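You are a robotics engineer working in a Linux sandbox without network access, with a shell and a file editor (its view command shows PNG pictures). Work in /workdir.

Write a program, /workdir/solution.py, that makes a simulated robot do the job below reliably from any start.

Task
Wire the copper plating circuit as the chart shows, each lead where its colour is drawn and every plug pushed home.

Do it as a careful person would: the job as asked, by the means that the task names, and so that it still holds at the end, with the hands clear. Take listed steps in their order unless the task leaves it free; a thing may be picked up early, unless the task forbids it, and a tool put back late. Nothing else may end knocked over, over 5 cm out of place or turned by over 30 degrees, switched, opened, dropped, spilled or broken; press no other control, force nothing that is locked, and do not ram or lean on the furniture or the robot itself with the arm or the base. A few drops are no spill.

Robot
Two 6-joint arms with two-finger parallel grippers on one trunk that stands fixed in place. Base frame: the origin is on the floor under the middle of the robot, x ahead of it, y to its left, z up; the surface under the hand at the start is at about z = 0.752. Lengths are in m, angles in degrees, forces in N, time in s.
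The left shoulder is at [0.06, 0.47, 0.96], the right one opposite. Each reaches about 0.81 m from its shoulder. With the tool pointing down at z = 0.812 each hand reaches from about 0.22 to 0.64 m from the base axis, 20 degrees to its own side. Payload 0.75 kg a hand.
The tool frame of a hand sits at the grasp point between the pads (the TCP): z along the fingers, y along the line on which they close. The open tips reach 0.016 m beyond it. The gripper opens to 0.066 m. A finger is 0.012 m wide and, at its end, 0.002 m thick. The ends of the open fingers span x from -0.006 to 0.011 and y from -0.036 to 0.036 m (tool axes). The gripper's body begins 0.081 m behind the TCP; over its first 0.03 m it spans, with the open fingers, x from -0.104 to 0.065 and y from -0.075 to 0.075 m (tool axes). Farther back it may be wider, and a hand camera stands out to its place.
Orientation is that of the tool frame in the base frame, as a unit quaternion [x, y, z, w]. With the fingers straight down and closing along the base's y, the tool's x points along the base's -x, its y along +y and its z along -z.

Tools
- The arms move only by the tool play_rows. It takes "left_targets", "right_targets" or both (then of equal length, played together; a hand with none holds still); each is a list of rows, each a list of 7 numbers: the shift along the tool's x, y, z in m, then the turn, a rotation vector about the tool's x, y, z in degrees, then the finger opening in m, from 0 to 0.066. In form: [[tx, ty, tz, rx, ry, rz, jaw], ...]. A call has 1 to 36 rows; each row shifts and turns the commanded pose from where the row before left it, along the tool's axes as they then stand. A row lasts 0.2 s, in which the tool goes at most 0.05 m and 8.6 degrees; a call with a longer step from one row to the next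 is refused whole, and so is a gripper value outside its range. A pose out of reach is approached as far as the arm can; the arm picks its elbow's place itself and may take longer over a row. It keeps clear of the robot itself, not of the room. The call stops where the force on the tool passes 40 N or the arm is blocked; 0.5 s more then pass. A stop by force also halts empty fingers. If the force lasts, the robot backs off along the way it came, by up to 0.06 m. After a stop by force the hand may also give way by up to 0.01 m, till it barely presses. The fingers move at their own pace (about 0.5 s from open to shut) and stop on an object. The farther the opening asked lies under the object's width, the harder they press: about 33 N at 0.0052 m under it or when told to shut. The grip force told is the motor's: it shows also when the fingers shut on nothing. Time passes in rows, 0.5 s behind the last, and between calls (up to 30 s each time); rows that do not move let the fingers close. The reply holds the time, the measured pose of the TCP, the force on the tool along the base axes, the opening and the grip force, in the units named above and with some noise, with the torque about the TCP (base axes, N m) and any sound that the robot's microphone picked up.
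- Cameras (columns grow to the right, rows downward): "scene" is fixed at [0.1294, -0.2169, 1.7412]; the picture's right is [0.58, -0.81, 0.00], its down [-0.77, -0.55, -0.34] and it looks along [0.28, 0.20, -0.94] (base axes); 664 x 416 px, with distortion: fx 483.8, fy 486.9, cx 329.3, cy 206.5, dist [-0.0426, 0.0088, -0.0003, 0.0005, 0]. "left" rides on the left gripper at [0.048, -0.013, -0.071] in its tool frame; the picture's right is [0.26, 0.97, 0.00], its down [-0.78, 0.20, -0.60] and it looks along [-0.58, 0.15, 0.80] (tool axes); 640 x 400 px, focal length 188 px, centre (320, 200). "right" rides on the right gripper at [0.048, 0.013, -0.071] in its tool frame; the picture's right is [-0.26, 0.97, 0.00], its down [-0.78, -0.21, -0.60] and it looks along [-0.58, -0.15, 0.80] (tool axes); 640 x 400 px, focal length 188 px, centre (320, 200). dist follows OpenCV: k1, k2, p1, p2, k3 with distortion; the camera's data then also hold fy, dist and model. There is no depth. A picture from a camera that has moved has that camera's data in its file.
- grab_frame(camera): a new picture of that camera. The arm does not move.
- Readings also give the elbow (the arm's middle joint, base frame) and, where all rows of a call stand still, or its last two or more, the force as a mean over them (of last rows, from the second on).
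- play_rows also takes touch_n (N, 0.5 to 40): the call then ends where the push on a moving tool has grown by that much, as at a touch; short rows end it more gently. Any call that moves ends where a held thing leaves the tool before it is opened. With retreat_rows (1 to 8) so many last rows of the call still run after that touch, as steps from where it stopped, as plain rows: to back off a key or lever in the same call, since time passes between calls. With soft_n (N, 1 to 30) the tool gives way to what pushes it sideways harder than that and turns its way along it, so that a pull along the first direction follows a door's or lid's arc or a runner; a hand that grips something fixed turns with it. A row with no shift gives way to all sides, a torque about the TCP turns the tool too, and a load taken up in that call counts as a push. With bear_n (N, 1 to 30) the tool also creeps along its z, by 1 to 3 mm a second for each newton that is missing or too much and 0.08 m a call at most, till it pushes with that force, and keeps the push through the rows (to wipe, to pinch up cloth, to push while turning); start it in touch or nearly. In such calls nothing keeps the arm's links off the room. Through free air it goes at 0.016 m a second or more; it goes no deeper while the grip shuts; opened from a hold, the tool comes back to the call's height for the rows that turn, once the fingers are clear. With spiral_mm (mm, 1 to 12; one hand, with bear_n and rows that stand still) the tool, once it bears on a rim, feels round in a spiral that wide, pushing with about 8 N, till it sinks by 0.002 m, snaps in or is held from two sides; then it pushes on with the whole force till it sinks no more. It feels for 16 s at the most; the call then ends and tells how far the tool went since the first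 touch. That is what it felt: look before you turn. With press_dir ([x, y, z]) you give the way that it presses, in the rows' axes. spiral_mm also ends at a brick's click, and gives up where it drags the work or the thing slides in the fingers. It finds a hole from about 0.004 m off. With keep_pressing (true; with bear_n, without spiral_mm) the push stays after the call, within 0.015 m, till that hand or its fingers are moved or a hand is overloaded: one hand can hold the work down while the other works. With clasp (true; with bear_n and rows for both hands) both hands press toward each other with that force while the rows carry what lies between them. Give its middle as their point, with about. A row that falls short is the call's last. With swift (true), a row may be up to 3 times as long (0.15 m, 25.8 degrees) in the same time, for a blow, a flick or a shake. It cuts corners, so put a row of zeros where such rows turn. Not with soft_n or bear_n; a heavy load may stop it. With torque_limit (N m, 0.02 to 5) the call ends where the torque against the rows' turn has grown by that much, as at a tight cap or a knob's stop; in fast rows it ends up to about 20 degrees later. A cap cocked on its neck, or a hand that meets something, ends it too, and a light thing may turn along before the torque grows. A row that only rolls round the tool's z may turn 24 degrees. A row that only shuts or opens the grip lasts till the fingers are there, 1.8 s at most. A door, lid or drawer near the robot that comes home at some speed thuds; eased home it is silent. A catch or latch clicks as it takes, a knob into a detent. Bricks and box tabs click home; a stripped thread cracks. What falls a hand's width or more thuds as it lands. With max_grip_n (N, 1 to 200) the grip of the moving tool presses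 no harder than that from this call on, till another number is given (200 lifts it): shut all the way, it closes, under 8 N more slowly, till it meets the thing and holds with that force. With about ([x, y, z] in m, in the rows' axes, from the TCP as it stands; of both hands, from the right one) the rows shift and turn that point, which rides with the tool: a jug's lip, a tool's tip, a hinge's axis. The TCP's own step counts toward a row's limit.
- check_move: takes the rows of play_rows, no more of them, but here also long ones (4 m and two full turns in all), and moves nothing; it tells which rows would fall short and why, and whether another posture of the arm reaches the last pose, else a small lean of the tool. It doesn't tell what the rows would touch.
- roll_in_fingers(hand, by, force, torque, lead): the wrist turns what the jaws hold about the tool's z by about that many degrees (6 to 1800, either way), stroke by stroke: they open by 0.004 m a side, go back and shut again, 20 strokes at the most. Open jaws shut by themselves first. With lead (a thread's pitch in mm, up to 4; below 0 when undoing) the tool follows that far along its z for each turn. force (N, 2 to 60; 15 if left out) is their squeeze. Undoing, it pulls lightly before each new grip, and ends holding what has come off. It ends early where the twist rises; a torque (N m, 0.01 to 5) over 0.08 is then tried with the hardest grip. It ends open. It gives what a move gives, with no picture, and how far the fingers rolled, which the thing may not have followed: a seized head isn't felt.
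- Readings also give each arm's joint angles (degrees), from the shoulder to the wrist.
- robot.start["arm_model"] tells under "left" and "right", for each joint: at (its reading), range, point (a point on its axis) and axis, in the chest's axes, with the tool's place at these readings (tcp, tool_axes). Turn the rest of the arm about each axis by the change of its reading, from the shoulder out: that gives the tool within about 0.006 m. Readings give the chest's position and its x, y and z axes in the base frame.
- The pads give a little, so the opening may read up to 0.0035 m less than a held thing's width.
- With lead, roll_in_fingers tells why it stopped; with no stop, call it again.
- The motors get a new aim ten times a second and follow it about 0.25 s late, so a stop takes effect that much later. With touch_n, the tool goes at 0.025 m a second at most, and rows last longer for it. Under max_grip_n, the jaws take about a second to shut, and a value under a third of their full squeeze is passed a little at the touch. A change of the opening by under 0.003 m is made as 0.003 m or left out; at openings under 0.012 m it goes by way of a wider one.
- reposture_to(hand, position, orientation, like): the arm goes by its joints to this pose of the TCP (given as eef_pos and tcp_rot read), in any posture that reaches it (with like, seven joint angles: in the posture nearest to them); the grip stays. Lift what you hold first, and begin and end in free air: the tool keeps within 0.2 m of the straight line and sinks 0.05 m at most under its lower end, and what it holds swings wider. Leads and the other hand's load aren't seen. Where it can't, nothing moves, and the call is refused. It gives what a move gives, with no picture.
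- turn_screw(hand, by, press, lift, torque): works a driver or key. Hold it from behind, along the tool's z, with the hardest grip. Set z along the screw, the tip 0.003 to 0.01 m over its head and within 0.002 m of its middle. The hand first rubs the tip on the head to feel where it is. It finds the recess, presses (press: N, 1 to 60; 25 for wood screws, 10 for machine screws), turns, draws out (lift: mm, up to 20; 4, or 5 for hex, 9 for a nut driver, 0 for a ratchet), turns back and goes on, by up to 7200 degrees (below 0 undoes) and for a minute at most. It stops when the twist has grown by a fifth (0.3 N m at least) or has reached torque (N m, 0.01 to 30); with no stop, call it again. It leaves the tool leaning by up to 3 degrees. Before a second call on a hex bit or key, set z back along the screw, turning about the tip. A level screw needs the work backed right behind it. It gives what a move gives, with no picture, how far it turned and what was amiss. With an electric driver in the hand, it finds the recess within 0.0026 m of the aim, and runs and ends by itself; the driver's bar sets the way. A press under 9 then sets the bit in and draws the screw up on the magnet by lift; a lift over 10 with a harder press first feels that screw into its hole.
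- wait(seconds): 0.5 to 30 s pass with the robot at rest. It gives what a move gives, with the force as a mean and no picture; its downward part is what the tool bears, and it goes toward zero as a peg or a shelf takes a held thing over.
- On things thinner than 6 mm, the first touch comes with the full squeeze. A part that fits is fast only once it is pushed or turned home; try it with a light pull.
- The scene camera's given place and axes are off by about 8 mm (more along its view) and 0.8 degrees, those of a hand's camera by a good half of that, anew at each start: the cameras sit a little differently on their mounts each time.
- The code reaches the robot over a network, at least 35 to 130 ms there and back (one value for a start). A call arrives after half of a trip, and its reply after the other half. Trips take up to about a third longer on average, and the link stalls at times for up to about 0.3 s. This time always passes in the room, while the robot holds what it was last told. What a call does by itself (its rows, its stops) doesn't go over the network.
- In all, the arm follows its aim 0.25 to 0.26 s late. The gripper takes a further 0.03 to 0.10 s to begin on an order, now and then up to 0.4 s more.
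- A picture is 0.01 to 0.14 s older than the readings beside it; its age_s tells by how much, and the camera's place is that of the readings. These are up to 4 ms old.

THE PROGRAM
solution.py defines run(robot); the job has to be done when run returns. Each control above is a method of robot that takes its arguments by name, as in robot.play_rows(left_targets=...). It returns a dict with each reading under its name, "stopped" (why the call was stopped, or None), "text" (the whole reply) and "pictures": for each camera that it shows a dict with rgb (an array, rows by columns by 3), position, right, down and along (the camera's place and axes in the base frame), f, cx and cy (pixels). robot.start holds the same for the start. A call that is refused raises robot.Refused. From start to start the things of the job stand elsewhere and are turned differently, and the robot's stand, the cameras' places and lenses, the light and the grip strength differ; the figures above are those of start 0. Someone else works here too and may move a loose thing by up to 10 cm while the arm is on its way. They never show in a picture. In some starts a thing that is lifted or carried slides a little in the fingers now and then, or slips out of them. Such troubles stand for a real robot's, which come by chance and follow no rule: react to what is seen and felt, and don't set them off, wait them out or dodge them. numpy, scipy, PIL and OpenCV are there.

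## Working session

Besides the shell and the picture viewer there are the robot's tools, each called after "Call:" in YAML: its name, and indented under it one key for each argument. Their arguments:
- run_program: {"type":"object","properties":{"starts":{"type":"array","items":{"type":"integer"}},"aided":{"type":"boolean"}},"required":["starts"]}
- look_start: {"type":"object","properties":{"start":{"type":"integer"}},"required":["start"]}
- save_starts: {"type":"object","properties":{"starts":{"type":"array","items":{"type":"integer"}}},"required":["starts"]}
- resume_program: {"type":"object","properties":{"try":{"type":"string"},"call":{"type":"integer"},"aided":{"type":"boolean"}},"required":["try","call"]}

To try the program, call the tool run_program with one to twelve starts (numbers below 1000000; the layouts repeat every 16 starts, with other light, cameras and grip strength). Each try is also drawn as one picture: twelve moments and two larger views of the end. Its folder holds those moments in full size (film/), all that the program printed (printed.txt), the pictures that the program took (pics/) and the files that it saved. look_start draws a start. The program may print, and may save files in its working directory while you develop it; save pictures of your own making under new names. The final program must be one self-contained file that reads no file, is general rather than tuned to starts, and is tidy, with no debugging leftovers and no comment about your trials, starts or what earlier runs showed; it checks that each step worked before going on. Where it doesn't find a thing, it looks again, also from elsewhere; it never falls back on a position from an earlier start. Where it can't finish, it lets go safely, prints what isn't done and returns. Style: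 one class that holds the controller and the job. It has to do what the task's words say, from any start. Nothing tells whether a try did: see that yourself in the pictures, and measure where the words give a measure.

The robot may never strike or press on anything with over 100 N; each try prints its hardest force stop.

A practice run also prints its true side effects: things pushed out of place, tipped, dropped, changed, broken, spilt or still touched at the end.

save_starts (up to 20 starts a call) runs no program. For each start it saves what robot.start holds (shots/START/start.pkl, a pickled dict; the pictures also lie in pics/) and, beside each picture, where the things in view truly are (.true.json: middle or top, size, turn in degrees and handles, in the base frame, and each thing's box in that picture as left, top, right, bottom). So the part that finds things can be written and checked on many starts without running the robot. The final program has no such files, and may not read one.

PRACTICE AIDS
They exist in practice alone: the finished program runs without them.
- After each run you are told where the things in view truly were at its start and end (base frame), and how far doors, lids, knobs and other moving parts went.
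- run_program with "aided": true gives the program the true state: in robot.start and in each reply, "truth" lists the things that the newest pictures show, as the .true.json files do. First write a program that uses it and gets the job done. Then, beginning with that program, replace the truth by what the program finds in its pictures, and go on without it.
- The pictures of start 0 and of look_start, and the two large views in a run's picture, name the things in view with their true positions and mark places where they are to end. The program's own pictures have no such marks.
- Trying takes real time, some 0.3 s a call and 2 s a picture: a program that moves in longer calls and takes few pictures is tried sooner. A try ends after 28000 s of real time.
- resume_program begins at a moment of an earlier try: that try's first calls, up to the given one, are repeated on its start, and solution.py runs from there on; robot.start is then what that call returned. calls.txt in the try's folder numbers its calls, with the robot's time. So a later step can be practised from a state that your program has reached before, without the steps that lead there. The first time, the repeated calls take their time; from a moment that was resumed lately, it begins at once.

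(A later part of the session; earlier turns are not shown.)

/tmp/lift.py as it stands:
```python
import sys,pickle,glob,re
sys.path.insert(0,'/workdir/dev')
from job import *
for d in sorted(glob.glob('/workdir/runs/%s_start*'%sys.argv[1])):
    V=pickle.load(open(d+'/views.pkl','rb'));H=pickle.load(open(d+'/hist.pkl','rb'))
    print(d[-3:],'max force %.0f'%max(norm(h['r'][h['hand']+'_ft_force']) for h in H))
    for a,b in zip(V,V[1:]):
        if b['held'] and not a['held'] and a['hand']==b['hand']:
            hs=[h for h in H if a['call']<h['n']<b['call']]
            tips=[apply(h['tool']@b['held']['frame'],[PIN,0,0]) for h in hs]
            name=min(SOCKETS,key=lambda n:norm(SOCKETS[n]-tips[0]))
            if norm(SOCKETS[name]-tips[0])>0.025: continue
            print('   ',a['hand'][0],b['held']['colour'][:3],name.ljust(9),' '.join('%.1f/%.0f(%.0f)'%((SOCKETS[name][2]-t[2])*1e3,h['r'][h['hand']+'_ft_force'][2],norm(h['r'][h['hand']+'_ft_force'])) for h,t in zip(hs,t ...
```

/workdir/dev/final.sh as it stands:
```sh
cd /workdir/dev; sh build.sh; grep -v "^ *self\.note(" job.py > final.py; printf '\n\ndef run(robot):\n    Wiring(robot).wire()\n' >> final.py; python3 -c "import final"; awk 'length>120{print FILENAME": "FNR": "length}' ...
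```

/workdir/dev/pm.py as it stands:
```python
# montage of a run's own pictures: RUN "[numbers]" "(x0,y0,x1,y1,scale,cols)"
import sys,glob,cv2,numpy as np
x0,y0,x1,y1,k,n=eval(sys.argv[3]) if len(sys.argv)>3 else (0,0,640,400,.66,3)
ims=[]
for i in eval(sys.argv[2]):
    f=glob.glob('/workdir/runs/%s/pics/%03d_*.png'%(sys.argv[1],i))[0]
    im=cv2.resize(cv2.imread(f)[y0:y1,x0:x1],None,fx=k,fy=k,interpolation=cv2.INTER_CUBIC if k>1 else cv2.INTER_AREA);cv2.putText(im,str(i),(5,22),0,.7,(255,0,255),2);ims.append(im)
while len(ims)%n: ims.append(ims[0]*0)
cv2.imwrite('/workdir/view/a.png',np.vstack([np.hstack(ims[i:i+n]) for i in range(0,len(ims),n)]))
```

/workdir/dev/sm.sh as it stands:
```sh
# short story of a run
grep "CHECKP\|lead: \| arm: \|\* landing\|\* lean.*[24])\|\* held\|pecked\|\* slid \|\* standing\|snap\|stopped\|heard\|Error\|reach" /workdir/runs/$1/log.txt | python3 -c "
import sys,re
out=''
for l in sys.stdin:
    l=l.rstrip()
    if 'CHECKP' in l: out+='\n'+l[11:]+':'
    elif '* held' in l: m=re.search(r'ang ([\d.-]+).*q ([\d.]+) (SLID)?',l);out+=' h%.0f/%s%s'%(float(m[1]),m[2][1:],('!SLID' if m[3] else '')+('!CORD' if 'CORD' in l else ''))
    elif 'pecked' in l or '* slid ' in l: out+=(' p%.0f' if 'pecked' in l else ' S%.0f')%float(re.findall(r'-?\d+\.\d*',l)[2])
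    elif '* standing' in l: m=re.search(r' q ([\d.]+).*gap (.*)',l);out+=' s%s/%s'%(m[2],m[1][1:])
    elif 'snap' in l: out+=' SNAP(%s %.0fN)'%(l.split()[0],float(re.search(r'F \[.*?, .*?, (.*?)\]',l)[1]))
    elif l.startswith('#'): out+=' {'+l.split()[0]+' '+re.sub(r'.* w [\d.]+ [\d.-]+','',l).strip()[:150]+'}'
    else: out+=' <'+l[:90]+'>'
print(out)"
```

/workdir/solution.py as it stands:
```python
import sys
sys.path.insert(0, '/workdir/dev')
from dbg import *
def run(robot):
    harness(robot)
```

```bash
cd /workdir; sh dev/final.sh; cp dev/final.py solution.py; python3 /tmp/lift.py 074; for r in runs/074_start*; do echo "== $r"; sh dev/sm.sh $(basename $r) | cut -c1-260; done
```

```text
0
215 max force 21
    r red supply +  10.7/2(7) 10.2/2(10) 10.1/2(8) 9.7/1(10) 9.8/-1(9) 9.7/-4(9) 9.4/-4(10) 9.3/-7(10) 9.1/-7(10) 6.7/-12(13) -36.9/-3(3)
    r blu anode     8.2/2(6) 8.3/7(11) 8.4/3(9) 8.3/-3(11) 7.4/-5(13) 7.6/-3(11) 6.6/-8(13) -40.3/-4(4)
220 max force 28
    r red supply +  9.6/2(7) 9.6/2(7) 9.6/0(7) 9.6/-0(7) 9.5/-2(11) 9.2/-6(10) 8.9/-5(8) 6.3/-10(11) -37.1/-3(3)
    r blu anode     9.0/2(3) 10.1/3(4) 10.2/1(5) 10.0/-3(3) 9.2/-4(5) 8.2/-6(7) -3.4/-3(7) -36.4/-4(4)
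221 max force 22
    r red supply +  9.3/1(6) 9.2/2(8) 9.1/-1(9) 8.5/-2(9) 8.3/-4(10) 7.8/-4(10) 7.7/-6(11) 7.5/-6(11) 5.2/-11(12) -37.9/-3(3)
    r blu anode     9.3/2(2) 8.9/-3(3) 8.0/0(2) 6.9/-0(1) -39.8/-3(3)
226 max force 33
    l bla cathode   9.0/3(5) 8.7/2(4) 8.7/0(5) 8.6/-3(6) 8.1/-5(8) 7.6/-6(9) 6.8/-8(11) -43.2/-4(4)
236 max force 20
    r red supply +  11.1/2(7) 9.6/-3(8) 9.4/0(6) 9.5/-1(5) 8.1/-3(3) -1.8/-3(3) -35.9/-4(4)
    r blu anode     8.4/2(3) 8.5/3(4) 8.5/0(3) 8.3/-2(3) 7.5/-4(4) 7.1/-6(6) 1.9/-4(7) -36.1/-4(4)
237 max force 30
    r red supply +  9.3/1(5) 9.0/4(8) 9.0/2(7) 9.2/-2(13) 9.2/-4(12) 7.9/-5(16) 7.8/-8(14) 7.7/-5(12) 7.1/-12(14) 5.4/-9(11) -40.4/-4(4)
    r blu anode     16.8/2(2) 12.9/-4(4) 7.7/-3(3) 6.9/0(1) -31.3/-3(3)
== runs/074_start215

red 6: h66/.57 h67/.59 h69/.57 h69/.55 p-5 s6.1P/.67
red 38: s7.3P/.66 s6.3P/.70 h55/.49 h53/.54 h58/.54 h58/.55 p-5 SNAP(#71 10N) s0.6/.63
red 75: h57/.67 h58/.51 h58/.53 h58/.51 p-5 SNAP(#106 10N) s1.0/.67
yellow 110: h54/.65 <  * landing [ -70. -250.    0.]> h58/.46 h63/.48 h64/.50 p-5 SNAP(#146 18N) s0.8/.66
yellow 150: h54/.62 h53/.50 h53/.51 h54/.52 p-6 SNAP(#178 20N) s0.9/.60
black 182: h54/.70 <  * landing [ -70. -250.    0.]> h52/.59 h53/.59 h58/.62 p-6 SNAP(#215 15N) s0.8/.76
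black 219: h55/.61 h53/.61 h52/.63 h51/.61 p-6 SNAP(#248 9N) s-1.1/.62
blue 252: h62/.58 <  * landing [-70. 250.   0.]> h62/.48 h62/.54 h62/.56 p-5 s7.6P/.62
blue 286: s9.1P/.54 s8.8P/.54 h54/.55 h56/.54 h59/.53 h58/.55 p-6 SNAP(#316 20N) s0.9/.49
blue 320: h55/.59 h56/.43 h58/.47 h55/.49 p-6 SNAP(#352 15N) s1.7/.51
== runs/074_start220

red 6: h54/.67 <  * landing [-70. 240.   0.]> h55/.49 h57/.53 h58/.57 p-5 s7.6P/.75
red 41: s8.9P/.62 s7.4P/.66 h57/.44 h55/.51 h56/.51 h58/.51 p-8 SNAP(#77 17N) s0.6/.60
red 81: h71/.57 h52/.62 h52/.51 h52/.53 h53/.56 p-4 SNAP(#124 14N) s0.6/.63
yellow 128: h54/.59 <  * landing [ -70. -250.    0.]> h55/.49 h56/.50 h62/.50 p-5 SNAP(#162 17N) s0.0/.66
yellow 166: h53/.59 h56/.56 h56/.56 h56/.60 p-6 SNAP(#193 17N) s1.1/.58
black 197: h68/.58 h57/.62 <  * landing [ -70. -250.    0.]> h58/.64 h58/.60!CORD h57/.62!SLID p-0 h57/.62 p-5 SNAP(#262 15N) s-0.6/.77
black 266: h59/.61!SLID h58/.66 h58/.60 h57/.57 p-2 h58/.49 p-2 h59/.53 p-6 SNAP(#330 22N) s-1.5/.64
blue 334: h53/.59 h54/.55 h54/.54 h52/.55 p-5 s8.5P/.57
blue 366: s10.5P/.45 s8.0P/.50 h56/.42 h56/.48 h56/.44 h57/.47 p-5 SNAP(#394 13N) s0.4/.46
blue 398: h65/.65 h64/.41 h65/.35!CORD h66/.36!CORD h65/.44 h62/.40!CORD h64/.42 p-5 SNAP(#435 9N) s0.8/.62
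== runs/074_start221

red 6: h69/.59 h54/.55 <  * landing [-70. 250.   0.]> h55/.42 h56/.42 h57/.46 p-5 s7.4P/.71
red 50: s8.0P/.64 s7.7P/.62 h53/.44 h56/.44 h60/.49 h61/.53 p-10 SNAP(#83 17N) s0.1/.63
red 87: h53/.55 h53/.51 h54/.51 h55/.51 p-6 s7.6P/.64
red 120: s8.5P/.65 s8.0P/.65 SNAP(#140 15N) s2.0/.61
yellow 144: h58/.60 <  * landing [ -80. -320.    0.]> h58/.63 h59/.59!CORD h58/.60 p-5 SNAP(#175 15N) s1.7/.68
yellow 179: h54/.55 h52/.57 h52/.62 h53/.64 p-6 SNAP(#207 12N) s0.8/.62
black 211: h56/.67 h56/.62 h54/.62 h56/.62 p1 h58/.63 p-8 SNAP(#252 9N) s0.9/.83
black 256: h71/.61 h55/.66 h57/.56 h57/.58 h57/.60 p-5 SNAP(#299 21N) s-0.2/.70
blue 303: h52/.48 h54/.43!CORD h54/.42 h55/.43!CORD h57/.35 h57/.35!CORD h57/.34!CORD h57/.42 h56/.41 h55/.43 p-5 s7.9P/.50
blue 354: s7.4P/.47 s8.1P/.53 h52/.45 h54/.42 h53/.45 h52/.47 p-6 SNAP(#383 10N) s2.2/.45
blue 387: h61/.53 h62/.33 h62/.36!CORD h61/.39 p-4 SNAP(#418 16N) s1.4/.47
== runs/074_start226

red 6: h54/.61 <  * landing [-70. 240.   0.]> h54/.58 h54/.59 h55/.60 p-5 SNAP(#44 15N) s0.6/.62
red 48: h65/.62 h64/.47 h63/.47 h64/.50 p-6 s6.3P/.56
red 102: s7.5P/.69 s7.3P/.70 SNAP(#115 12N) s1.7/.62
yellow 119: h71/.58 h54/.62 <  * landing [ -70. -230.    0.]> h54/.49 h54/.54 h57/.50 p1 h55/.55 p-5 SNAP(#172 14N) s0.4/.67
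yellow 176: h57/.48 h59/.41 h60/.45 h60/.48 p-5 SNAP(#211 20N) s0.3/.52
black 215: h55/.67 h57/.68 h58/.68 h58/.67 p-6 s-1.1/.22
black 254: s5.9P/.61 s8.0P/.67 h55/.59 h54/.61 h55/.61 h55/.61 p-6 SNAP(#288 15N) s0.5/.74
black 292: h79/.63 h58/.57 h62/.61 h65/.66 h66/.67 p-5 SNAP(#343 28N) s-0.6/.79
blue 347: h54/.49 h56/.46 h55/.44 h55/.46 p-4 SNAP(#378 12N) s1.2/.41
blue 382: h66/.60 h54/.49!SLID h55/.49 h55/.48 h60/.47 p-0 h58/.38 p-5 SNAP(#436 15N) s1.5/.52
== runs/074_start236

red 6: h53/.55 <  * landing [-70. 240.   0.]> h54/.46 h55/.49 h55/.51 p-5 s7.1P/.71
red 42: s8.4P/.65 s7.4P/.69 h52/.45 h52/.54 h52/.55 h52/.59 p-6 SNAP(#71 11N) s0.7/.63
red 75: h70/.56 h56/.50 h56/.51 h55/.46 h57/.46 p-0 h58/.44 p0 h58/.47 p0 h58/.47 p0 h59/.49 p0 h59/.50 h61/.48 h62/.47 h64/.47 p0 h67/.48 p-5 SNAP(#200 18N) s0.8/.62
yellow 204: h54/.68 <  * landing [ -70. -250.    0.]> h53/.48 h54/.50 h53/.54 p-6 SNAP(#237 11N) s1.3/.69
yellow 241: h53/.68 h53/.55 h53/.56 h53/.60 p-5 SNAP(#268 19N) s1.0/.64
black 272: h68/.70 h54/.72 <  * landing [ -70. -250.    0.]> h55/.61 h55/.61!CORD h54/.65 p-5 SNAP(#316 15N) s0.3/.78
black 320: h53/.71 h53/.66 h52/.62 h52/.61 p-6 SNAP(#355 18N) s-1.2/.57
blue 359: h52/.46 h54/.46 h54/.49 h54/.50 p-1 h54/.42 p-0 h56/.43 p-5 s8.8P/.50
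blue 417: s8.2P/.51 s8.6P/.58 h53/.43 h52/.52 h51/.50 h50/.50 p-7 SNAP(#446 15N) s1.8/.48
blue 450: h62/.60 h64/.37 h65/.37 h65/.38!CORD h66/.40!CORD h65/.39 h66/.37!CORD h66/.33 h68/.34 h69/.32!CORD h68/.44 h68/.39 h65/.37!CORD p-5 SNAP(#503 10N) s1.1/.50
== runs/074_start237

red 6: h70/.71 h52/.69 <  * landing [-70. 250.   0.]> h52/.56 h51/.56 h52/.60 p-4 s7.7P/.67
red 50: s9.2P/.66 s7.7P/.67 h55/.48 h55/.62 h57/.61 h59/.59 p-6 SNAP(#84 17N) s0.6/.65
red 88: h70/.66 h69/.68!SLID h56/.59 h58/.49 h64/.46 h65/.52 p-10 SNAP(#145 16N) s0.7/.61
yellow 149: h57/.64 <  * landing [ -70. -320.    0.]> h60/.54 h60/.52!CORD h60/.51 p-5 SNAP(#185 15N) s1.0/.63
yellow 189: <  * lean (57, -12)> <  * lean (57, -12)> <yellow lead: the fingers did not get the plug>
yellow 206: h53/.53 h53/.65 h54/.67 h54/.68 p-5 SNAP(#235 19N) s0.7/.54
black 239: h67/.72 h55/.70 <  * landing [ -70. -250.    0.]> h56/.57 h58/.62!CORD h58/.65 p-6 SNAP(#290 19N) s0.5/.80
black 294: h49/.62 h49/.62 h47/.61 h47/.60 p-5 SNAP(#339 22N) s-1.3/.67
blue 343: h53/.60 h54/.50 h53/.53 h53/.53 p-6 s9.0P/.61
blue 376: s10.3P/.52 s9.3P/.57 h52/.46 h51/.51 h51/.50 h50/.46 p-6 SNAP(#403 15N) s1.6/.47
blue 407: h58/.59 h58/.42!CORD h56/.46 h55/.45 p-8 SNAP(#440 16N) s1.9/.62
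```

```bash
cd /workdir; cp dev/final.py dev/final_075.py; cp -r dev/src dev/src_075; diff solution.py dev/final_065.py; python3 /tmp/chk.py; awk 'length>120' solution.py | wc -l; grep -n "note(\|open(\|pickle\|truth" solution.py; grep -n "print(" solution.py
```

```text
1185c1185,1186
<         self.rock(arm, name, -1, top - 7 * MM)
---
>         if self.tip(arm)[2] < top - 11 * MM:
>             self.rock(arm, name, -1, top - 8 * MM)
1343d1343
<         If it is to stop over, or the grip is poor, it goes only as far as the socket's spring, where it stands unaided.
1346c1346
<         colour, depth = arm.held.lead.colour, 2 * PIN if fully and is_firm(arm.held.frame) else 9 * MM
---
>         colour, depth = arm.held.lead.colour, 2 * PIN if fully and is_firm(arm.held.frame) else 7 * MM
unused method __init__
unused fn run
unread attrs []
undefined []
0
1428:            print(f'{name}: {trouble}')
1487:        print('Not done, no plug is home in: ' + ', '.join(missing) if missing else 'All eight plugs are home.')
```

Call:
run_program:
  starts: [248,249,250,251,252,253,254,255,256,257,258,259]
  aided: false

```text
start 248: the program ran to its end; ended at 525 s after 380 calls; force stops 0; side effects: none; picture: runs/075_start248/film.png
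truly, at the start (base frame, m): red test lead middle [0.474, 0.199, 0.742]; red banana plug middle [0.341, 0.243, 0.747], turned -110.0 degrees; red banana plug middle [0.326, 0.202, 0.747], turned -110.0 degrees; yellow test lead middle [0.456, -0.26, 0.743]; yellow banana plug middle [0.326, -0.195, 0.747], turned -108.0 degrees; yellow banana plug middle [0.312, -0.237, 0.747], turned -108.0 degrees; blue test lead middle [0.583, 0.28, 0.743]; blue banana plug middle [0.447, 0.331, 0.747], turned -102.0 degrees; blue banana plug middle [0.438, 0.288, 0.747], turned -102.0 degrees; black test lead middle [0.584, -0.339, 0.742]; black banana plug middle [0.445, -0.329, 0.747], turned -96.0 degrees; black banana plug middle [0.44, -0.373, 0.747], turned -96.0 degrees; centrifuge rotor middle [0.385, -0.475, 0.761], turned -90.0 degrees; centrifuge lid middle [0.605, -0.475, 0.777], turned -90.0 degrees
truly, at the end (base frame, m): red test lead middle [0.594, 0.003, 0.816]; red banana plug middle [0.515, -0.052, 0.81], turned -115.0 degrees; red banana plug middle [0.515, 0.052, 0.836], turned 134.0 degrees; yellow test lead middle [0.484, -0.164, 0.805]; yellow banana plug middle [0.515, -0.11, 0.81], turned -90.0 degrees; yellow banana plug middle [0.376, -0.11, 0.8], turned 45.0 degrees; blue test lead middle [0.452, 0.027, 0.86]; blue banana plug middle [0.376, 0.052, 0.828], turned -56.0 degrees; blue banana plug middle [0.376, -0.052, 0.8], turned -115.0 degrees; black test lead middle [0.502, 0.086, 0.844]; black banana plug middle [0.515, 0.11, 0.836], turned -48.0 degrees; black banana plug middle [0.376, 0.11, 0.828], turned 125.0 degrees; centrifuge rotor middle [0.385, -0.475, 0.761], turned -90.0 degrees; centrifuge lid middle [0.605, -0.475, 0.777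], turned -90.0 degrees; red bottle cap middle [0.565, 0.588, 0.76], turned -90.0 degrees; bench centrifuge middle [0.495, -0.675, 0.796], turned -90.0 degrees
All eight plugs are home.

start 249: the program ran to its end; ended at 572 s after 409 calls; force stops 0; side effects: none; picture: runs/075_start249/film.png
truly, at the start (base frame, m): red test lead middle [0.536, 0.27, 0.743]; red banana plug middle [0.392, 0.294, 0.747], turned -91.0 degrees; red banana plug middle [0.392, 0.25, 0.747], turned -91.0 degrees; yellow test lead middle [0.566, -0.149, 0.748]; yellow banana plug middle [0.427, -0.156, 0.747], turned -75.0 degrees; yellow banana plug middle [0.438, -0.199, 0.747], turned -75.0 degrees; blue test lead middle [0.559, 0.355, 0.743]; blue banana plug middle [0.422, 0.402, 0.747], turned -100.0 degrees; blue banana plug middle [0.414, 0.359, 0.747], turned -100.0 degrees; black test lead middle [0.503, -0.182, 0.743]; black banana plug middle [0.363, -0.221, 0.747], turned -66.0 degrees; black banana plug middle [0.381, -0.261, 0.747], turned -66.0 degrees
truly, at the end (base frame, m): red test lead middle [0.597, 0.054, 0.819]; red banana plug middle [0.515, 0.102, 0.836], turned -91.0 degrees; red banana plug middle [0.515, -0.002, 0.81], turned -110.0 degrees; yellow test lead middle [0.505, -0.102, 0.802]; yellow banana plug middle [0.515, -0.06, 0.81], turned -89.0 degrees; yellow banana plug middle [0.376, -0.06, 0.8], turned -90.0 degrees; blue test lead middle [0.44, 0.072, 0.822]; blue banana plug middle [0.376, 0.102, 0.828], turned 180.0 degrees; blue banana plug middle [0.376, -0.002, 0.8], turned -95.0 degrees; black test lead middle [0.49, 0.117, 0.836]; black banana plug middle [0.515, 0.16, 0.836], turned -47.0 degrees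; black banana plug middle [0.376, 0.16, 0.828], turned 85.0 degrees; centrifuge rotor middle [0.385, -0.425, 0.761], turned -90.0 degrees; centrifuge lid middle [0.605, -0.425, 0.777], turned -90.0 degrees; red bottle cap middle [0.565, 0.638, 0.76], turned -90.0 degrees; bench centrifuge middle [0.495, -0.625, 0.796], turned -90.0 degrees
All eight plugs are home.

start 250: the program ran to its end; ended at 604 s after 440 calls; force stops 0; side effects: none; picture: runs/075_start250/film.png
truly, at the start (base frame, m): red test lead middle [0.552, 0.134, 0.742]; red banana plug middle [0.412, 0.154, 0.747], turned -80.0 degrees; red banana plug middle [0.42, 0.111, 0.747], turned -80.0 degrees; yellow test lead middle [0.54, -0.414, 0.742]; yellow banana plug middle [0.428, -0.321, 0.747], turned -121.0 degrees; yellow banana plug middle [0.405, -0.359, 0.747], turned -121.0 degrees; blue test lead middle [0.456, 0.215, 0.743]; blue banana plug middle [0.31, 0.211, 0.747], turned -80.0 degrees; blue banana plug middle [0.318, 0.168, 0.747], turned -80.0 degrees; black test lead middle [0.419, -0.365, 0.747]; black banana plug middle [0.276, -0.384, 0.747], turned -73.0 degrees; black banana plug middle [0.289, -0.426, 0.747], turned -73.0 degrees
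truly, at the end (base frame, m): red test lead middle [0.539, -0.11, 0.817]; red banana plug middle [0.465, -0.152, 0.81], turned -114.0 degrees; red banana plug middle [0.465, -0.048, 0.836], turned 65.0 degrees; yellow test lead middle [0.435, -0.267, 0.798]; yellow banana plug middle [0.326, -0.21, 0.8], turned 41.0 degrees; yellow banana plug middle [0.465, -0.21, 0.81], turned -89.0 degrees; blue test lead middle [0.393, -0.074, 0.831]; blue banana plug middle [0.326, -0.048, 0.828], turned -139.0 degrees; blue banana plug middle [0.326, -0.152, 0.8], turned -130.0 degrees; black test lead middle [0.453, -0.047, 0.842]; black banana plug middle [0.465, 0.01, 0.836], turned -78.0 degrees; black banana plug middle [0.326, 0.01, 0.828], turned -88.0 degrees; centrifuge rotor middle [0.335, -0.575, 0.761], turned -90.0 degrees; centrifuge lid middle [0.555, -0.575, 0.777], turned -90.0 degrees; red bottle cap middle [0.515, 0.488, 0.76], turned -90.0 degrees; bench centrifuge middle [0.445, -0.775, 0.796], turned -90.0 degrees
All eight plugs are home.

start 251: the program ran to its end; ended at 659 s after 493 calls; force stops 1, the hardest at 47 N; side effects: none; picture: runs/075_start251/film.png
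truly, at the start (base frame, m): red test lead middle [0.446, 0.203, 0.744]; red banana plug middle [0.301, 0.195, 0.747], turned -78.0 degrees; red banana plug middle [0.309, 0.151, 0.747], turned -75.0 degrees; yellow test lead middle [0.562, -0.263, 0.743]; yellow banana plug middle [0.416, -0.26, 0.747], turned -83.0 degrees; yellow banana plug middle [0.423, -0.303, 0.747], turned -84.0 degrees; blue test lead middle [0.544, 0.276, 0.743]; blue banana plug middle [0.38, 0.295, 0.747], turned -90.0 degrees; blue banana plug middle [0.431, 0.249, 0.747], turned -108.0 degrees; black test lead middle [0.412, -0.296, 0.743]; black banana plug middle [0.269, -0.272, 0.747], turned -91.0 degrees; black banana plug middle [0.268, -0.316, 0.747], turned -91.0 degrees
truly, at the end (base frame, m): red test lead middle [0.543, -0.054, 0.817]; red banana plug middle [0.465, -0.102, 0.81], turned -119.0 degrees; red banana plug middle [0.465, 0.002, 0.836], turned 83.0 degrees; yellow test lead middle [0.464, -0.186, 0.805]; yellow banana plug middle [0.326, -0.16, 0.8], turned 121.0 degrees; yellow banana plug middle [0.465, -0.16, 0.81], turned -89.0 degrees; blue test lead middle [0.397, -0.021, 0.825]; blue banana plug middle [0.326, 0.002, 0.828], turned -115.0 degrees; blue banana plug middle [0.326, -0.102, 0.8], turned -90.0 degrees; black test lead middle [0.443, -0.001, 0.844]; black banana plug middle [0.465, 0.06, 0.836], turned -78.0 degrees; black banana plug middle [0.326, 0.06, 0.828], turned -54.0 degrees; centrifuge rotor middle [0.335, -0.525, 0.761], turned -90.0 degrees; centrifuge lid middle [0.555, -0.525, 0.777], turned -90.0 degrees; red bottle cap middle [0.515, 0.538, 0.76], turned -90.0 degrees; bench centrifuge middle [0.445, -0.725, 0.796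], turned -90.0 degrees
red lead: the fingers did not get the plug
black lead: the right arm was stopped: stopped in row 1 (right hand): the force on the tool passed its limit at 47 N (the readings are from after the stop); the commanded pose is now the measured one
All eight plugs are home.

start 252: the program ran to its end; ended at 545 s after 394 calls; force stops 0; side effects: none; picture: runs/075_start252/film.png
truly, at the start (base frame, m): red test lead middle [0.522, 0.131, 0.743]; red banana plug middle [0.38, 0.102, 0.747], turned -69.0 degrees; red banana plug middle [0.394, 0.06, 0.747], turned -68.0 degrees; yellow test lead middle [0.484, -0.357, 0.743]; yellow banana plug middle [0.339, -0.362, 0.747], turned -79.0 degrees; yellow banana plug middle [0.347, -0.405, 0.747], turned -79.0 degrees; blue test lead middle [0.422, 0.162, 0.743]; blue banana plug middle [0.275, 0.17, 0.747], turned -85.0 degrees; blue banana plug middle [0.282, 0.126, 0.747], turned -84.0 degrees; black test lead middle [0.509, -0.515, 0.742]; black banana plug middle [0.381, -0.475, 0.747], turned -118.0 degrees; black banana plug middle [0.361, -0.514, 0.747], turned -118.0 degrees; wiring chart middle [0.751, -0.158, 0.873], turned -79.0 degrees; centrifuge lid middle [0.555, -0.625, 0.777], turned -90.0 degrees; centrifuge rotor middle [0.335, -0.625, 0.761], turned -90.0 degrees
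truly, at the end (base frame, m): red test lead middle [0.545, -0.145, 0.821]; red banana plug middle [0.465, -0.202, 0.81], turned -130.0 degrees; red banana plug middle [0.465, -0.098, 0.836], turned 56.0 degrees; yellow test lead middle [0.44, -0.322, 0.803]; yellow banana plug middle [0.465, -0.26, 0.81], turned -94.0 degrees; yellow banana plug middle [0.326, -0.26, 0.8], turned -104.0 degrees; blue test lead middle [0.387, -0.111, 0.853]; blue banana plug middle [0.326, -0.098, 0.828], turned -160.0 degrees; blue banana plug middle [0.326, -0.202, 0.8], turned -93.0 degrees; black test lead middle [0.462, -0.09, 0.848]; black banana plug middle [0.465, -0.04, 0.836], turned -91.0 degrees; black banana plug middle [0.326, -0.04, 0.828], turned -62.0 degrees; centrifuge rotor middle [0.335, -0.625, 0.761], turned -90.0 degrees; centrifuge lid middle [0.555, -0.625, 0.777], turned -90.0 degrees; red bottle cap middle [0.515, 0.438, 0.76], turned -90.0 degrees; bench centrifuge middle [0.445, -0.825, 0.796], turned -90.0 degrees
All eight plugs are home.

start 253: the program ran to its end; ended at 571 s after 425 calls; force stops 0; side effects: none; picture: runs/075_start253/film.png
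truly, at the start (base frame, m): red test lead middle [0.519, 0.06, 0.742]; red banana plug middle [0.387, 0.109, 0.747], turned -111.0 degrees; red banana plug middle [0.371, 0.068, 0.747], turned -111.0 degrees; yellow test lead middle [0.525, -0.386, 0.743]; yellow banana plug middle [0.42, -0.37, 0.747], turned -102.0 degrees; yellow banana plug middle [0.411, -0.413, 0.747], turned -102.0 degrees; blue test lead middle [0.443, 0.18, 0.743]; blue banana plug middle [0.299, 0.199, 0.747], turned -89.0 degrees; blue banana plug middle [0.3, 0.155, 0.747], turned -89.0 degrees; black test lead middle [0.452, -0.41, 0.743]; black banana plug middle [0.311, -0.375, 0.747], turned -95.0 degrees; black banana plug middle [0.307, -0.419, 0.747], turned -95.0 degrees
truly, at the end (base frame, m): red test lead middle [0.545, -0.151, 0.82]; red banana plug middle [0.465, -0.202, 0.81], turned -133.0 degrees; red banana plug middle [0.465, -0.098, 0.836], turned 56.0 degrees; yellow test lead middle [0.464, -0.27, 0.816]; yellow banana plug middle [0.465, -0.26, 0.81], turned -105.0 degrees; yellow banana plug middle [0.326, -0.26, 0.8], turned -49.0 degrees; blue test lead middle [0.388, -0.119, 0.837]; blue banana plug middle [0.326, -0.098, 0.828], turned -165.0 degrees; blue banana plug middle [0.326, -0.202, 0.8], turned -112.0 degrees; black test lead middle [0.454, -0.092, 0.843]; black banana plug middle [0.465, -0.04, 0.836], turned -90.0 degrees; black banana plug middle [0.326, -0.04, 0.828], turned -15.0 degrees; centrifuge rotor middle [0.335, -0.625, 0.761], turned -90.0 degrees; centrifuge lid middle [0.555, -0.625, 0.777], turned -90.0 degrees; red bottle cap middle [0.515, 0.438, 0.76], turned -90.0 degrees; bench centrifuge middle [0.445, -0.825, 0.796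], turned -90.0 degrees
All eight plugs are home.

start 254: the program ran to its end; ended at 589 s after 403 calls; force stops 0; side effects: none; picture: runs/075_start254/film.png
truly, at the start (base frame, m): red test lead middle [0.428, 0.114, 0.743]; red banana plug middle [0.284, 0.089, 0.747], turned -72.0 degrees; red banana plug middle [0.298, 0.047, 0.747], turned -72.0 degrees; yellow test lead middle [0.526, -0.362, 0.743]; yellow banana plug middle [0.381, -0.348, 0.747], turned -85.0 degrees; yellow banana plug middle [0.384, -0.392, 0.747], turned -82.0 degrees; blue test lead middle [0.515, 0.153, 0.743]; blue banana plug middle [0.371, 0.173, 0.747], turned -89.0 degrees; blue banana plug middle [0.371, 0.135, 0.747], turned -88.0 degrees; black test lead middle [0.448, -0.376, 0.743]; black banana plug middle [0.301, -0.368, 0.747], turned -86.0 degrees; black banana plug middle [0.31, -0.412, 0.747], turned -87.0 degrees
truly, at the end (base frame, m): red test lead middle [0.545, -0.144, 0.819]; red banana plug middle [0.465, -0.202, 0.81], turned -131.0 degrees; red banana plug middle [0.465, -0.098, 0.836], turned 63.0 degrees; yellow test lead middle [0.465, -0.291, 0.804]; yellow banana plug middle [0.465, -0.26, 0.81], turned -99.0 degrees; yellow banana plug middle [0.326, -0.26, 0.799], turned -51.0 degrees; blue test lead middle [0.389, -0.164, 0.821]; blue banana plug middle [0.326, -0.202, 0.8], turned 65.0 degrees; blue banana plug middle [0.326, -0.098, 0.828], turned 64.0 degrees; black test lead middle [0.45, -0.097, 0.838]; black banana plug middle [0.465, -0.04, 0.836], turned -90.0 degrees; black banana plug middle [0.326, -0.04, 0.828], turned -91.0 degrees; centrifuge rotor middle [0.335, -0.625, 0.761], turned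 -90.0 degrees; centrifuge lid middle [0.555, -0.625, 0.777], turned -90.0 degrees; red bottle cap middle [0.515, 0.438, 0.76], turned -90.0 degrees; bench centrifuge middle [0.445, -0.825, 0.796], turned -90.0 degrees
All eight plugs are home.

start 255: the program ran to its end; ended at 573 s after 441 calls; force stops 0; side effects: none; picture: runs/075_start255/film.png
truly, at the start (base frame, m): red test lead middle [0.497, 0.18, 0.742]; red banana plug middle [0.357, 0.203, 0.747], turned -87.0 degrees; red banana plug middle [0.359, 0.159, 0.747], turned -87.0 degrees; yellow test lead middle [0.526, -0.365, 0.743]; yellow banana plug middle [0.413, -0.273, 0.747], turned -121.0 degrees; yellow banana plug middle [0.391, -0.313, 0.747], turned -122.0 degrees; blue test lead middle [0.389, 0.237, 0.742]; blue banana plug middle [0.273, 0.196, 0.747], turned -89.0 degrees; blue banana plug middle [0.273, 0.152, 0.747], turned -89.0 degrees; black test lead middle [0.415, -0.361, 0.743]; black banana plug middle [0.296, -0.279, 0.747], turned -116.0 degrees; black banana plug middle [0.275, -0.317, 0.747], turned -116.0 degrees; centrifuge rotor middle [0.335, -0.525, 0.761], turned -90.0 degrees; wiring chart middle [0.715, 0.045, 0.873], turned -79.0 degrees
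truly, at the end (base frame, m): red test lead middle [0.544, -0.053, 0.816]; red banana plug middle [0.465, 0.002, 0.836], turned -50.0 degrees; red banana plug middle [0.465, -0.102, 0.809], turned -122.0 degrees; yellow test lead middle [0.446, -0.217, 0.802]; yellow banana plug middle [0.465, -0.16, 0.81], turned -90.0 degrees; yellow banana plug middle [0.326, -0.16, 0.8], turned -63.0 degrees; blue test lead middle [0.404, -0.02, 0.846]; blue banana plug middle [0.326, -0.102, 0.8], turned -106.0 degrees; blue banana plug middle [0.326, 0.002, 0.828], turned 110.0 degrees; black test lead middle [0.447, 0.002, 0.84]; black banana plug middle [0.465, 0.06, 0.836], turned -68.0 degrees; black banana plug middle [0.326, 0.06, 0.828], turned -91.0 degrees; centrifuge rotor middle [0.335, -0.525, 0.761], turned -90.0 degrees; centrifuge lid middle [0.555, -0.525, 0.777], turned -90.0 degrees; red bottle cap middle [0.515, 0.538, 0.76], turned -90.0 degrees; bench centrifuge middle [0.445, -0.725, 0.796], turned -90.0 degrees
All eight plugs are home.

start 256: the program ran to its end; ended at 661 s after 552 calls; force stops 0; side effects: none; picture: runs/075_start256/film.png
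truly, at the start (base frame, m): red test lead middle [0.518, 0.172, 0.742]; red banana plug middle [0.385, 0.221, 0.747], turned -108.0 degrees; red banana plug middle [0.371, 0.179, 0.747], turned -108.0 degrees; yellow test lead middle [0.406, -0.293, 0.743]; yellow banana plug middle [0.265, -0.257, 0.747], turned -96.0 degrees; yellow banana plug middle [0.261, -0.3, 0.747], turned -96.0 degrees; blue test lead middle [0.387, 0.249, 0.742]; blue banana plug middle [0.298, 0.222, 0.747], turned -126.0 degrees; blue banana plug middle [0.272, 0.187, 0.747], turned -126.0 degrees; black test lead middle [0.563, -0.408, 0.742]; black banana plug middle [0.427, -0.37, 0.747], turned -106.0 degrees; black banana plug middle [0.415, -0.412, 0.747], turned -106.0 degrees; wiring chart middle [0.696, -0.11, 0.873], turned -90.0 degrees
truly, at the end (base frame, m): red test lead middle [0.545, -0.037, 0.829]; red banana plug middle [0.465, 0.002, 0.836], turned -95.0 degrees; red banana plug middle [0.465, -0.102, 0.81], turned -121.0 degrees; yellow test lead middle [0.442, -0.22, 0.802]; yellow banana plug middle [0.465, -0.16, 0.81], turned -90.0 degrees; yellow banana plug middle [0.326, -0.16, 0.8], turned -150.0 degrees; blue test lead middle [0.38, -0.021, 0.814]; blue banana plug middle [0.326, -0.102, 0.8], turned -121.0 degrees; blue banana plug middle [0.326, 0.002, 0.828], turned -46.0 degrees; black test lead middle [0.465, 0.018, 0.851]; black banana plug middle [0.465, 0.06, 0.836], turned -66.0 degrees; black banana plug middle [0.326, 0.06, 0.828], turned -15.0 degrees; centrifuge rotor middle [0.335, -0.525, 0.761], turned -90.0 degrees; centrifuge lid middle [0.555, -0.525, 0.777], turned -90.0 degrees; red bottle cap middle [0.515, 0.538, 0.76],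 turned -90.0 degrees; bench centrifuge middle [0.445, -0.725, 0.796], turned -90.0 degrees
All eight plugs are home.

start 257: the program ran to its end; ended at 528 s after 390 calls; force stops 0; side effects: none; picture: runs/075_start257/film.png
truly, at the start (base frame, m): red test lead middle [0.535, 0.163, 0.743]; red banana plug middle [0.388, 0.147, 0.747], turned -83.0 degrees; red banana plug middle [0.407, 0.105, 0.747], turned -80.0 degrees; yellow test lead middle [0.487, -0.371, 0.743]; yellow banana plug middle [0.36, -0.3, 0.747], turned -111.0 degrees; yellow banana plug middle [0.345, -0.341, 0.747], turned -111.0 degrees; blue test lead middle [0.531, 0.173, 0.744]; blue banana plug middle [0.415, 0.241, 0.747], turned -102.0 degrees; blue banana plug middle [0.375, 0.193, 0.747], turned -103.0 degrees; black test lead middle [0.454, -0.437, 0.743]; black banana plug middle [0.316, -0.392, 0.747], turned -99.0 degrees; black banana plug middle [0.309, -0.436, 0.747], turned -99.0 degrees
truly, at the end (base frame, m): red test lead middle [0.596, -0.095, 0.821]; red banana plug middle [0.515, -0.152, 0.81], turned -104.0 degrees; red banana plug middle [0.515, -0.048, 0.836], turned 69.0 degrees; yellow test lead middle [0.493, -0.267, 0.802]; yellow banana plug middle [0.515, -0.21, 0.81], turned -90.0 degrees; yellow banana plug middle [0.376, -0.21, 0.8], turned -49.0 degrees; blue test lead middle [0.441, -0.076, 0.837]; blue banana plug middle [0.376, -0.048, 0.828], turned -151.0 degrees; blue banana plug middle [0.376, -0.152, 0.8], turned -130.0 degrees; black test lead middle [0.506, -0.043, 0.842]; black banana plug middle [0.515, 0.01, 0.836], turned -70.0 degrees; black banana plug middle [0.376, 0.01, 0.828], turned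 -44.0 degrees; centrifuge rotor middle [0.385, -0.575, 0.761], turned -90.0 degrees; centrifuge lid middle [0.605, -0.575, 0.777], turned -90.0 degrees; red bottle cap middle [0.565, 0.488, 0.76], turned -90.0 degrees; bench centrifuge middle [0.495, -0.775, 0.796], turned -90.0 degrees
All eight plugs are home.

start 258: the program ran to its end; ended at 711 s after 570 calls; force stops 1, the hardest at 47 N; side effects: none; picture: runs/075_start258/film.png
truly, at the start (base frame, m): red test lead middle [0.591, 0.305, 0.743]; red banana plug middle [0.452, 0.263, 0.747], turned -64.0 degrees; red banana plug middle [0.471, 0.223, 0.747], turned -65.0 degrees; yellow test lead middle [0.613, -0.201, 0.742]; yellow banana plug middle [0.466, -0.211, 0.747], turned -68.0 degrees; yellow banana plug middle [0.482, -0.252, 0.747], turned -68.0 degrees; blue test lead middle [0.495, 0.3, 0.743]; blue banana plug middle [0.365, 0.33, 0.747], turned -115.0 degrees; blue banana plug middle [0.346, 0.29, 0.747], turned -115.0 degrees; black test lead middle [0.541, -0.289, 0.743]; black banana plug middle [0.397, -0.274, 0.747], turned -87.0 degrees; black banana plug middle [0.399, -0.318, 0.747], turned -87.0 degrees
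truly, at the end (base frame, m): red test lead middle [0.597, -0.001, 0.814]; red banana plug middle [0.515, 0.052, 0.836], turned -156.0 degrees; red banana plug middle [0.515, -0.052, 0.81], turned -115.0 degrees; yellow test lead middle [0.488, -0.169, 0.801]; yellow banana plug middle [0.515, -0.11, 0.81], turned -88.0 degrees; yellow banana plug middle [0.376, -0.11, 0.8], turned -45.0 degrees; blue test lead middle [0.445, 0.035, 0.821]; blue banana plug middle [0.376, 0.052, 0.828], turned -91.0 degrees; blue banana plug middle [0.376, -0.052, 0.8], turned -116.0 degrees; black test lead middle [0.485, 0.068, 0.834]; black banana plug middle [0.515, 0.11, 0.836], turned -48.0 degrees; black banana plug middle [0.376, 0.11, 0.828], turned 129.0 degrees; centrifuge rotor middle [0.385, -0.475, 0.761], turned -90.0 degrees; centrifuge lid middle [0.605, -0.475, 0.777], turned -90.0 degrees; red bottle cap middle [0.565, 0.588, 0.76], turned -90.0 degrees; bench centrifuge middle [0.495, -0.675, 0.796], turned -90.0 degrees
blue lead: the left arm was stopped: stopped in row 1 (left hand): the force on the tool passed its limit at 47 N (the readings are from after the stop); the commanded pose is now the measured one
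All eight plugs are home.

start 259: the program ran to its end; ended at 471 s after 337 calls; force stops 0; side effects: none; picture: runs/075_start259/film.png
truly, at the start (base frame, m): red test lead middle [0.481, 0.182, 0.743]; red banana plug middle [0.335, 0.19, 0.747], turned -86.0 degrees; red banana plug middle [0.34, 0.146, 0.747], turned -85.0 degrees; yellow test lead middle [0.42, -0.262, 0.742]; yellow banana plug middle [0.273, -0.245, 0.747], turned -80.0 degrees; yellow banana plug middle [0.281, -0.288, 0.747], turned -80.0 degrees; blue test lead middle [0.476, 0.229, 0.743]; blue banana plug middle [0.336, 0.273, 0.747], turned -101.0 degrees; blue banana plug middle [0.333, 0.228, 0.747], turned -95.0 degrees; black test lead middle [0.578, -0.331, 0.743]; black banana plug middle [0.433, -0.335, 0.747], turned -80.0 degrees; black banana plug middle [0.441, -0.378, 0.747], turned -80.0 degrees
truly, at the end (base frame, m): red test lead middle [0.545, -0.049, 0.813]; red banana plug middle [0.465, 0.002, 0.836], turned -95.0 degrees; red banana plug middle [0.465, -0.102, 0.81], turned -120.0 degrees; yellow test lead middle [0.445, -0.209, 0.804]; yellow banana plug middle [0.465, -0.16, 0.81], turned -26.0 degrees; yellow banana plug middle [0.326, -0.16, 0.8], turned -146.0 degrees; blue test lead middle [0.388, -0.022, 0.825]; blue banana plug middle [0.326, 0.002, 0.828], turned -91.0 degrees; blue banana plug middle [0.326, -0.102, 0.8], turned 60.0 degrees; black test lead middle [0.449, 0.006, 0.839]; black banana plug middle [0.465, 0.06, 0.836], turned -65.0 degrees; black banana plug middle [0.326, 0.06, 0.828], turned -21.0 degrees; centrifuge rotor middle [0.335, -0.525, 0.761], turned -90.0 degrees; centrifuge lid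 middle [0.555, -0.525, 0.777], turned -90.0 degrees; red bottle cap middle [0.515, 0.538, 0.76], turned -90.0 degrees; bench centrifuge middle [0.445, -0.725, 0.796], turned -90.0 degrees
All eight plugs are home.
```

```bash
cd /workdir; for s in 251 258; do echo == $s; grep -n -v "play_rows$\|grab_frame$" runs/075_start$s/calls.txt; python3 - <<E
import glob,os
L=[l.split() for l in open('/workdir/runs/075_start$s/calls.txt')]
g=[l for l in L if l[3]=='grab_frame']
p=sorted(os.path.basename(f)[:-4] for f in glob.glob('/workdir/runs/075_start$s/pics/*.png') if '/000_' not in f)
print(len(g),len(p))
print(' '.join('%s=%s'%(a[0],b[:5]) for a,b in zip(g,p)))
E
done
```

```text
== 251
59:59 89.8 s reposture_to
104 104
3=004_r 6=008_l 8=010_l 10=013_l 12=015_l 16=020_l 19=023_l 24=030_l 26=033_l 28=035_l 43=053_l 45=056_l 47=058_l 49=060_l 53=065_l 61=075_l 63=077_l 65=080_l 69=084_l 72=088_l 78=096_l 82=100_l 84=103_l 86=106_l 88=108_l 105=127_l 108=131_r 110=133_r 112=135_r 116=140_r 119=143_r 124=150_r 126=152_r 128=154_r 145=173_r 147=175_r 149=177_r 151=180_r 155=184_r 158=187_r 160=190_r 162=192_r 164=194_r 177=208_r 179=210_r 181=213_r 183=215_r 187=219_r 190=222_r 192=225_r 194=227_r 196=229_r 224=259_l 226=261_l 233=268_l 235=270_l 237=273_l 244=280_l 246=282_l 248=284_l 264=301_l 267=304_r 269=307_r 271=309_r 275=313_r 278=316_r 284=323_r 287=326_r 289=328_r 291=330_r 293=332_r 305=345_r 327=368_r 330=371_l 332=373_l 334=375_l 340=382_l 343=385_l 345=387_l 347=389_l 349=391_l 361=404_l 379=422_l 382=426_r 384=428_r 397=441_r 399=443_r 401=445_r 403=447_r 417=462_r 420=465_l 422=467_l 424=469_l 429=475_l 432=478_l 438=484_l 442=488_l 444=490_l 446=492_l 448=495_l 463=510_l 486=534_l 489=537_r 492=540_l
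== 258
418:418 520.2 s reposture_to
109 109
3=004_r 6=008_l 8=010_l 10=013_l 12=015_l 17=021_l 20=024_l 25=031_l 27=034_l 29=036_l 40=049_l 57=069_l 59=072_l 61=074_l 63=076_l 67=081_l 70=085_l 72=088_l 74=090_l 76=092_l 88=106_l 104=124_l 107=128_r 109=130_r 111=132_r 115=137_r 118=140_r 124=147_r 127=151_r 132=157_r 134=160_r 136=162_r 151=178_r 153=181_r 155=183_r 157=185_r 161=189_r 165=194_r 167=196_r 169=198_r 171=201_r 181=211_r 192=223_r 202=234_r 213=245_r 225=258_r 228=261_r 230=263_r 232=266_r 246=280_r 248=283_r 250=285_r 252=287_r 256=291_r 259=294_r 261=297_r 263=299_r 265=301_r 277=313_r 280=317_l 282=319_l 293=330_l 295=333_l 297=335_l 299=337_l 322=361_l 325=364_r 327=366_r 329=368_r 333=373_r 336=376_r 343=383_r 346=387_r 348=389_r 350=391_r 352=393_r 367=409_r 370=412_l 372=414_l 374=416_l 378=420_l 381=423_l 383=426_l 385=428_l 387=430_l 421=465_r 423=467_r 441=486_r 444=489_l 446=491_l 448=493_l 454=499_l 457=503_l 463=509_l 467=513_l 469=515_l 471=517_l 473=520_l 485=532_l 501=548_l 511=559_l 526=574_l 542=590_l 545=594_l 547=596_l 549=598_l 563=612_l 566=615_r 569=619_l
```

```bash
cd /workdir; sed -n 194,226p runs/075_start251/calls.txt | awk '{printf "%s:%s:%s ", $1,$2,substr($4,1,1)}'; echo; sed -n 385,423p runs/075_start258/calls.txt | awk '{printf "%s:%s:%s ", $1,$2,substr($4,1,1)}'; python3 dev/pm.py 075_start251 "[225,229,259,261]" "(160,0,480,280,1,4)"; cp view/a.png view/b.png; python3 dev/pm.py 075_start258 "[426,430,465,467]" "(160,0,480,280,1,4)"; python3 -c "
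import cv2,numpy as np
cv2.imwrite('view/a.png',np.vstack([cv2.imread('view/b.png'),cv2.imread('view/a.png')]))"
```

```text
194:277.1:g 195:279.6:p 196:279.7:g 197:281.8:p 198:282.6:p 199:283.4:p 200:284.2:p 201:285.0:p 202:285.8:p 203:286.7:p 204:287.5:p 205:288.3:p 206:289.1:p 207:289.9:p 208:290.8:p 209:291.6:p 210:292.4:p 211:293.2:p 212:294.0:p 213:295.1:p 214:295.9:p 215:296.7:p 216:297.5:p 217:298.4:p 218:299.3:p 219:300.3:p 220:302.4:p 221:303.8:p 222:310.3:p 223:313.5:p 224:313.6:g 225:315.2:p 226:315.3:g 
385:490.0:g 386:492.2:p 387:492.3:g 388:494.3:p 389:495.3:p 390:496.0:p 391:496.8:p 392:497.6:p 393:498.3:p 394:499.1:p 395:499.9:p 396:500.6:p 397:501.4:p 398:502.1:p 399:502.9:p 400:503.7:p 401:504.5:p 402:505.4:p 403:506.2:p 404:506.9:p 405:507.7:p 406:508.5:p 407:509.2:p 408:510.0:p 409:510.8:p 410:511.5:p 411:512.3:p 412:513.0:p 413:514.1:p 414:515.1:p 415:516.6:p 416:518.0:p 417:519.4:p 418:520.2:r 419:525.8:p 420:530.2:p 421:530.2:g 422:532.0:p 423:532.1:g 
```

View /workdir/view/a.png

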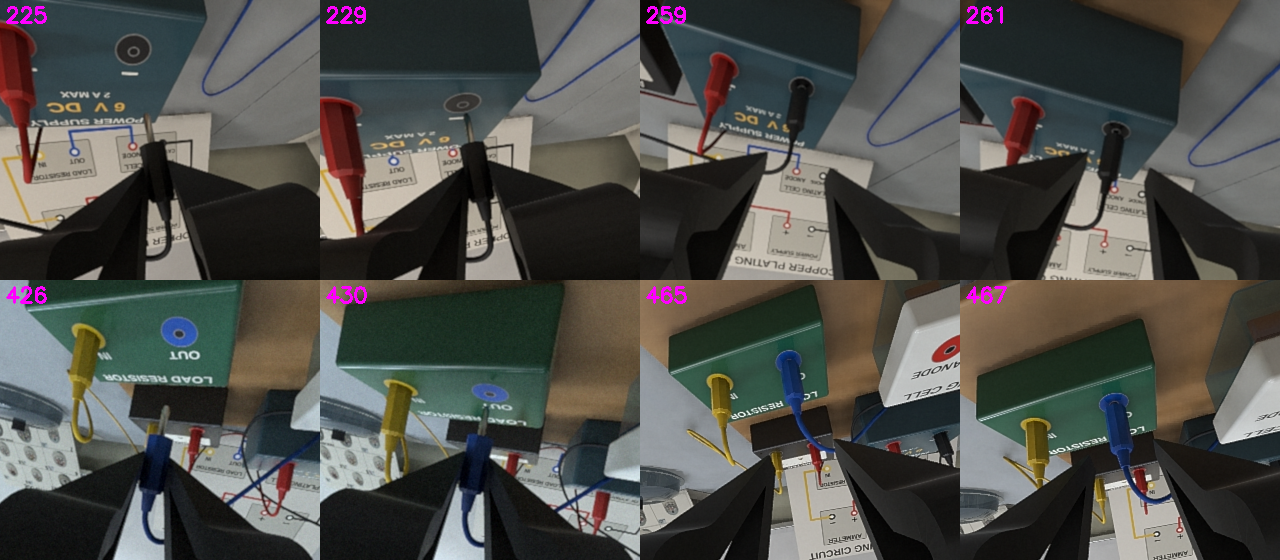

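View /workdir/runs/075_start251/film.png

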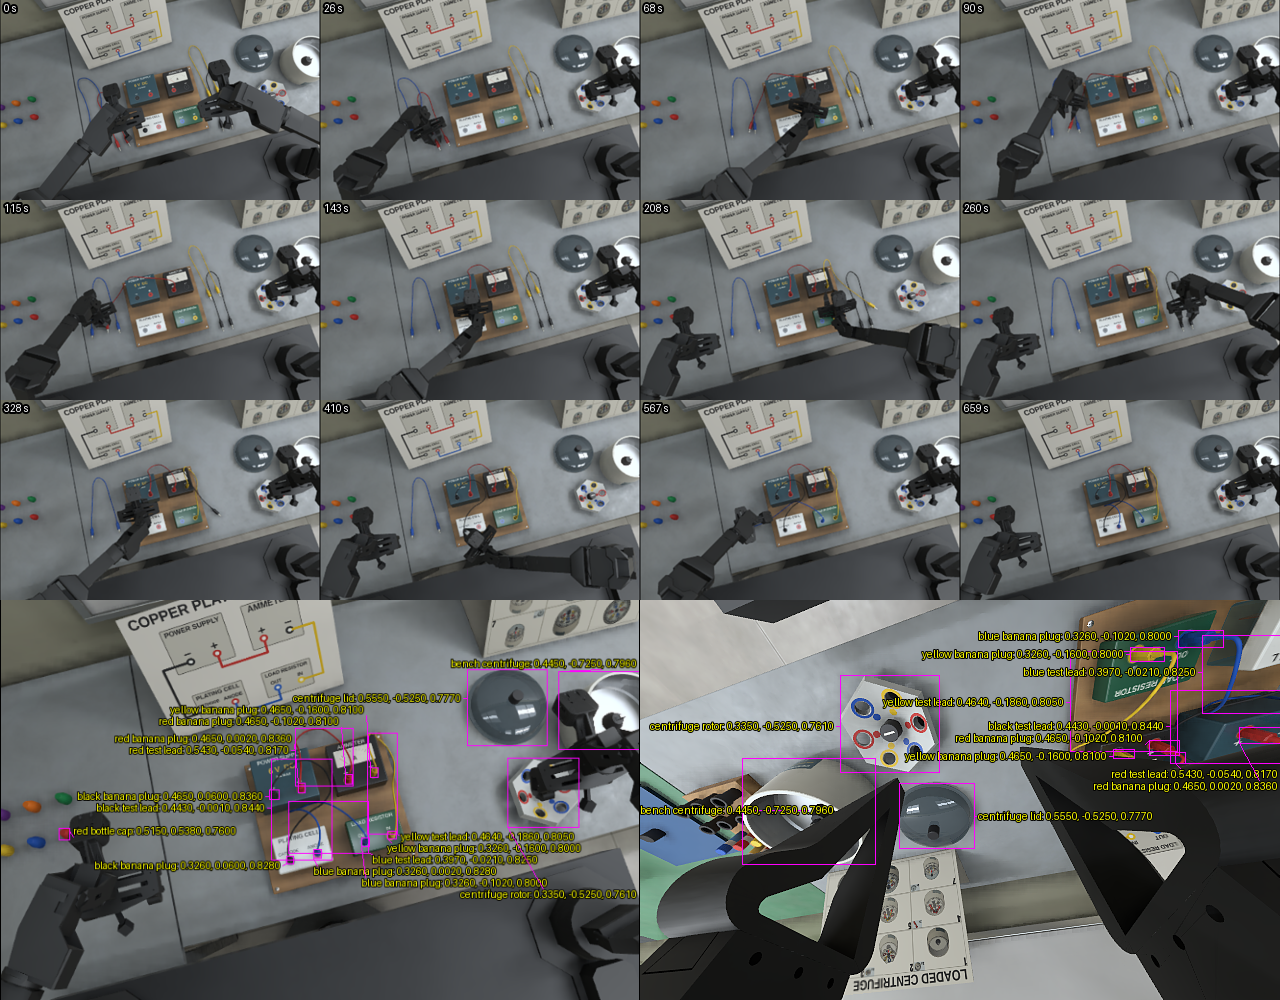

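```bash
cd /workdir; cmp solution.py runs/075_start251/solution.py && echo "solution.py is the tested file"; grep -n -i "start[0-9]\|trial\b\|debug\|TODO\|earlier run" solution.py; grep -c "^class " solution.py
```

```text
solution.py is the tested file
1
```

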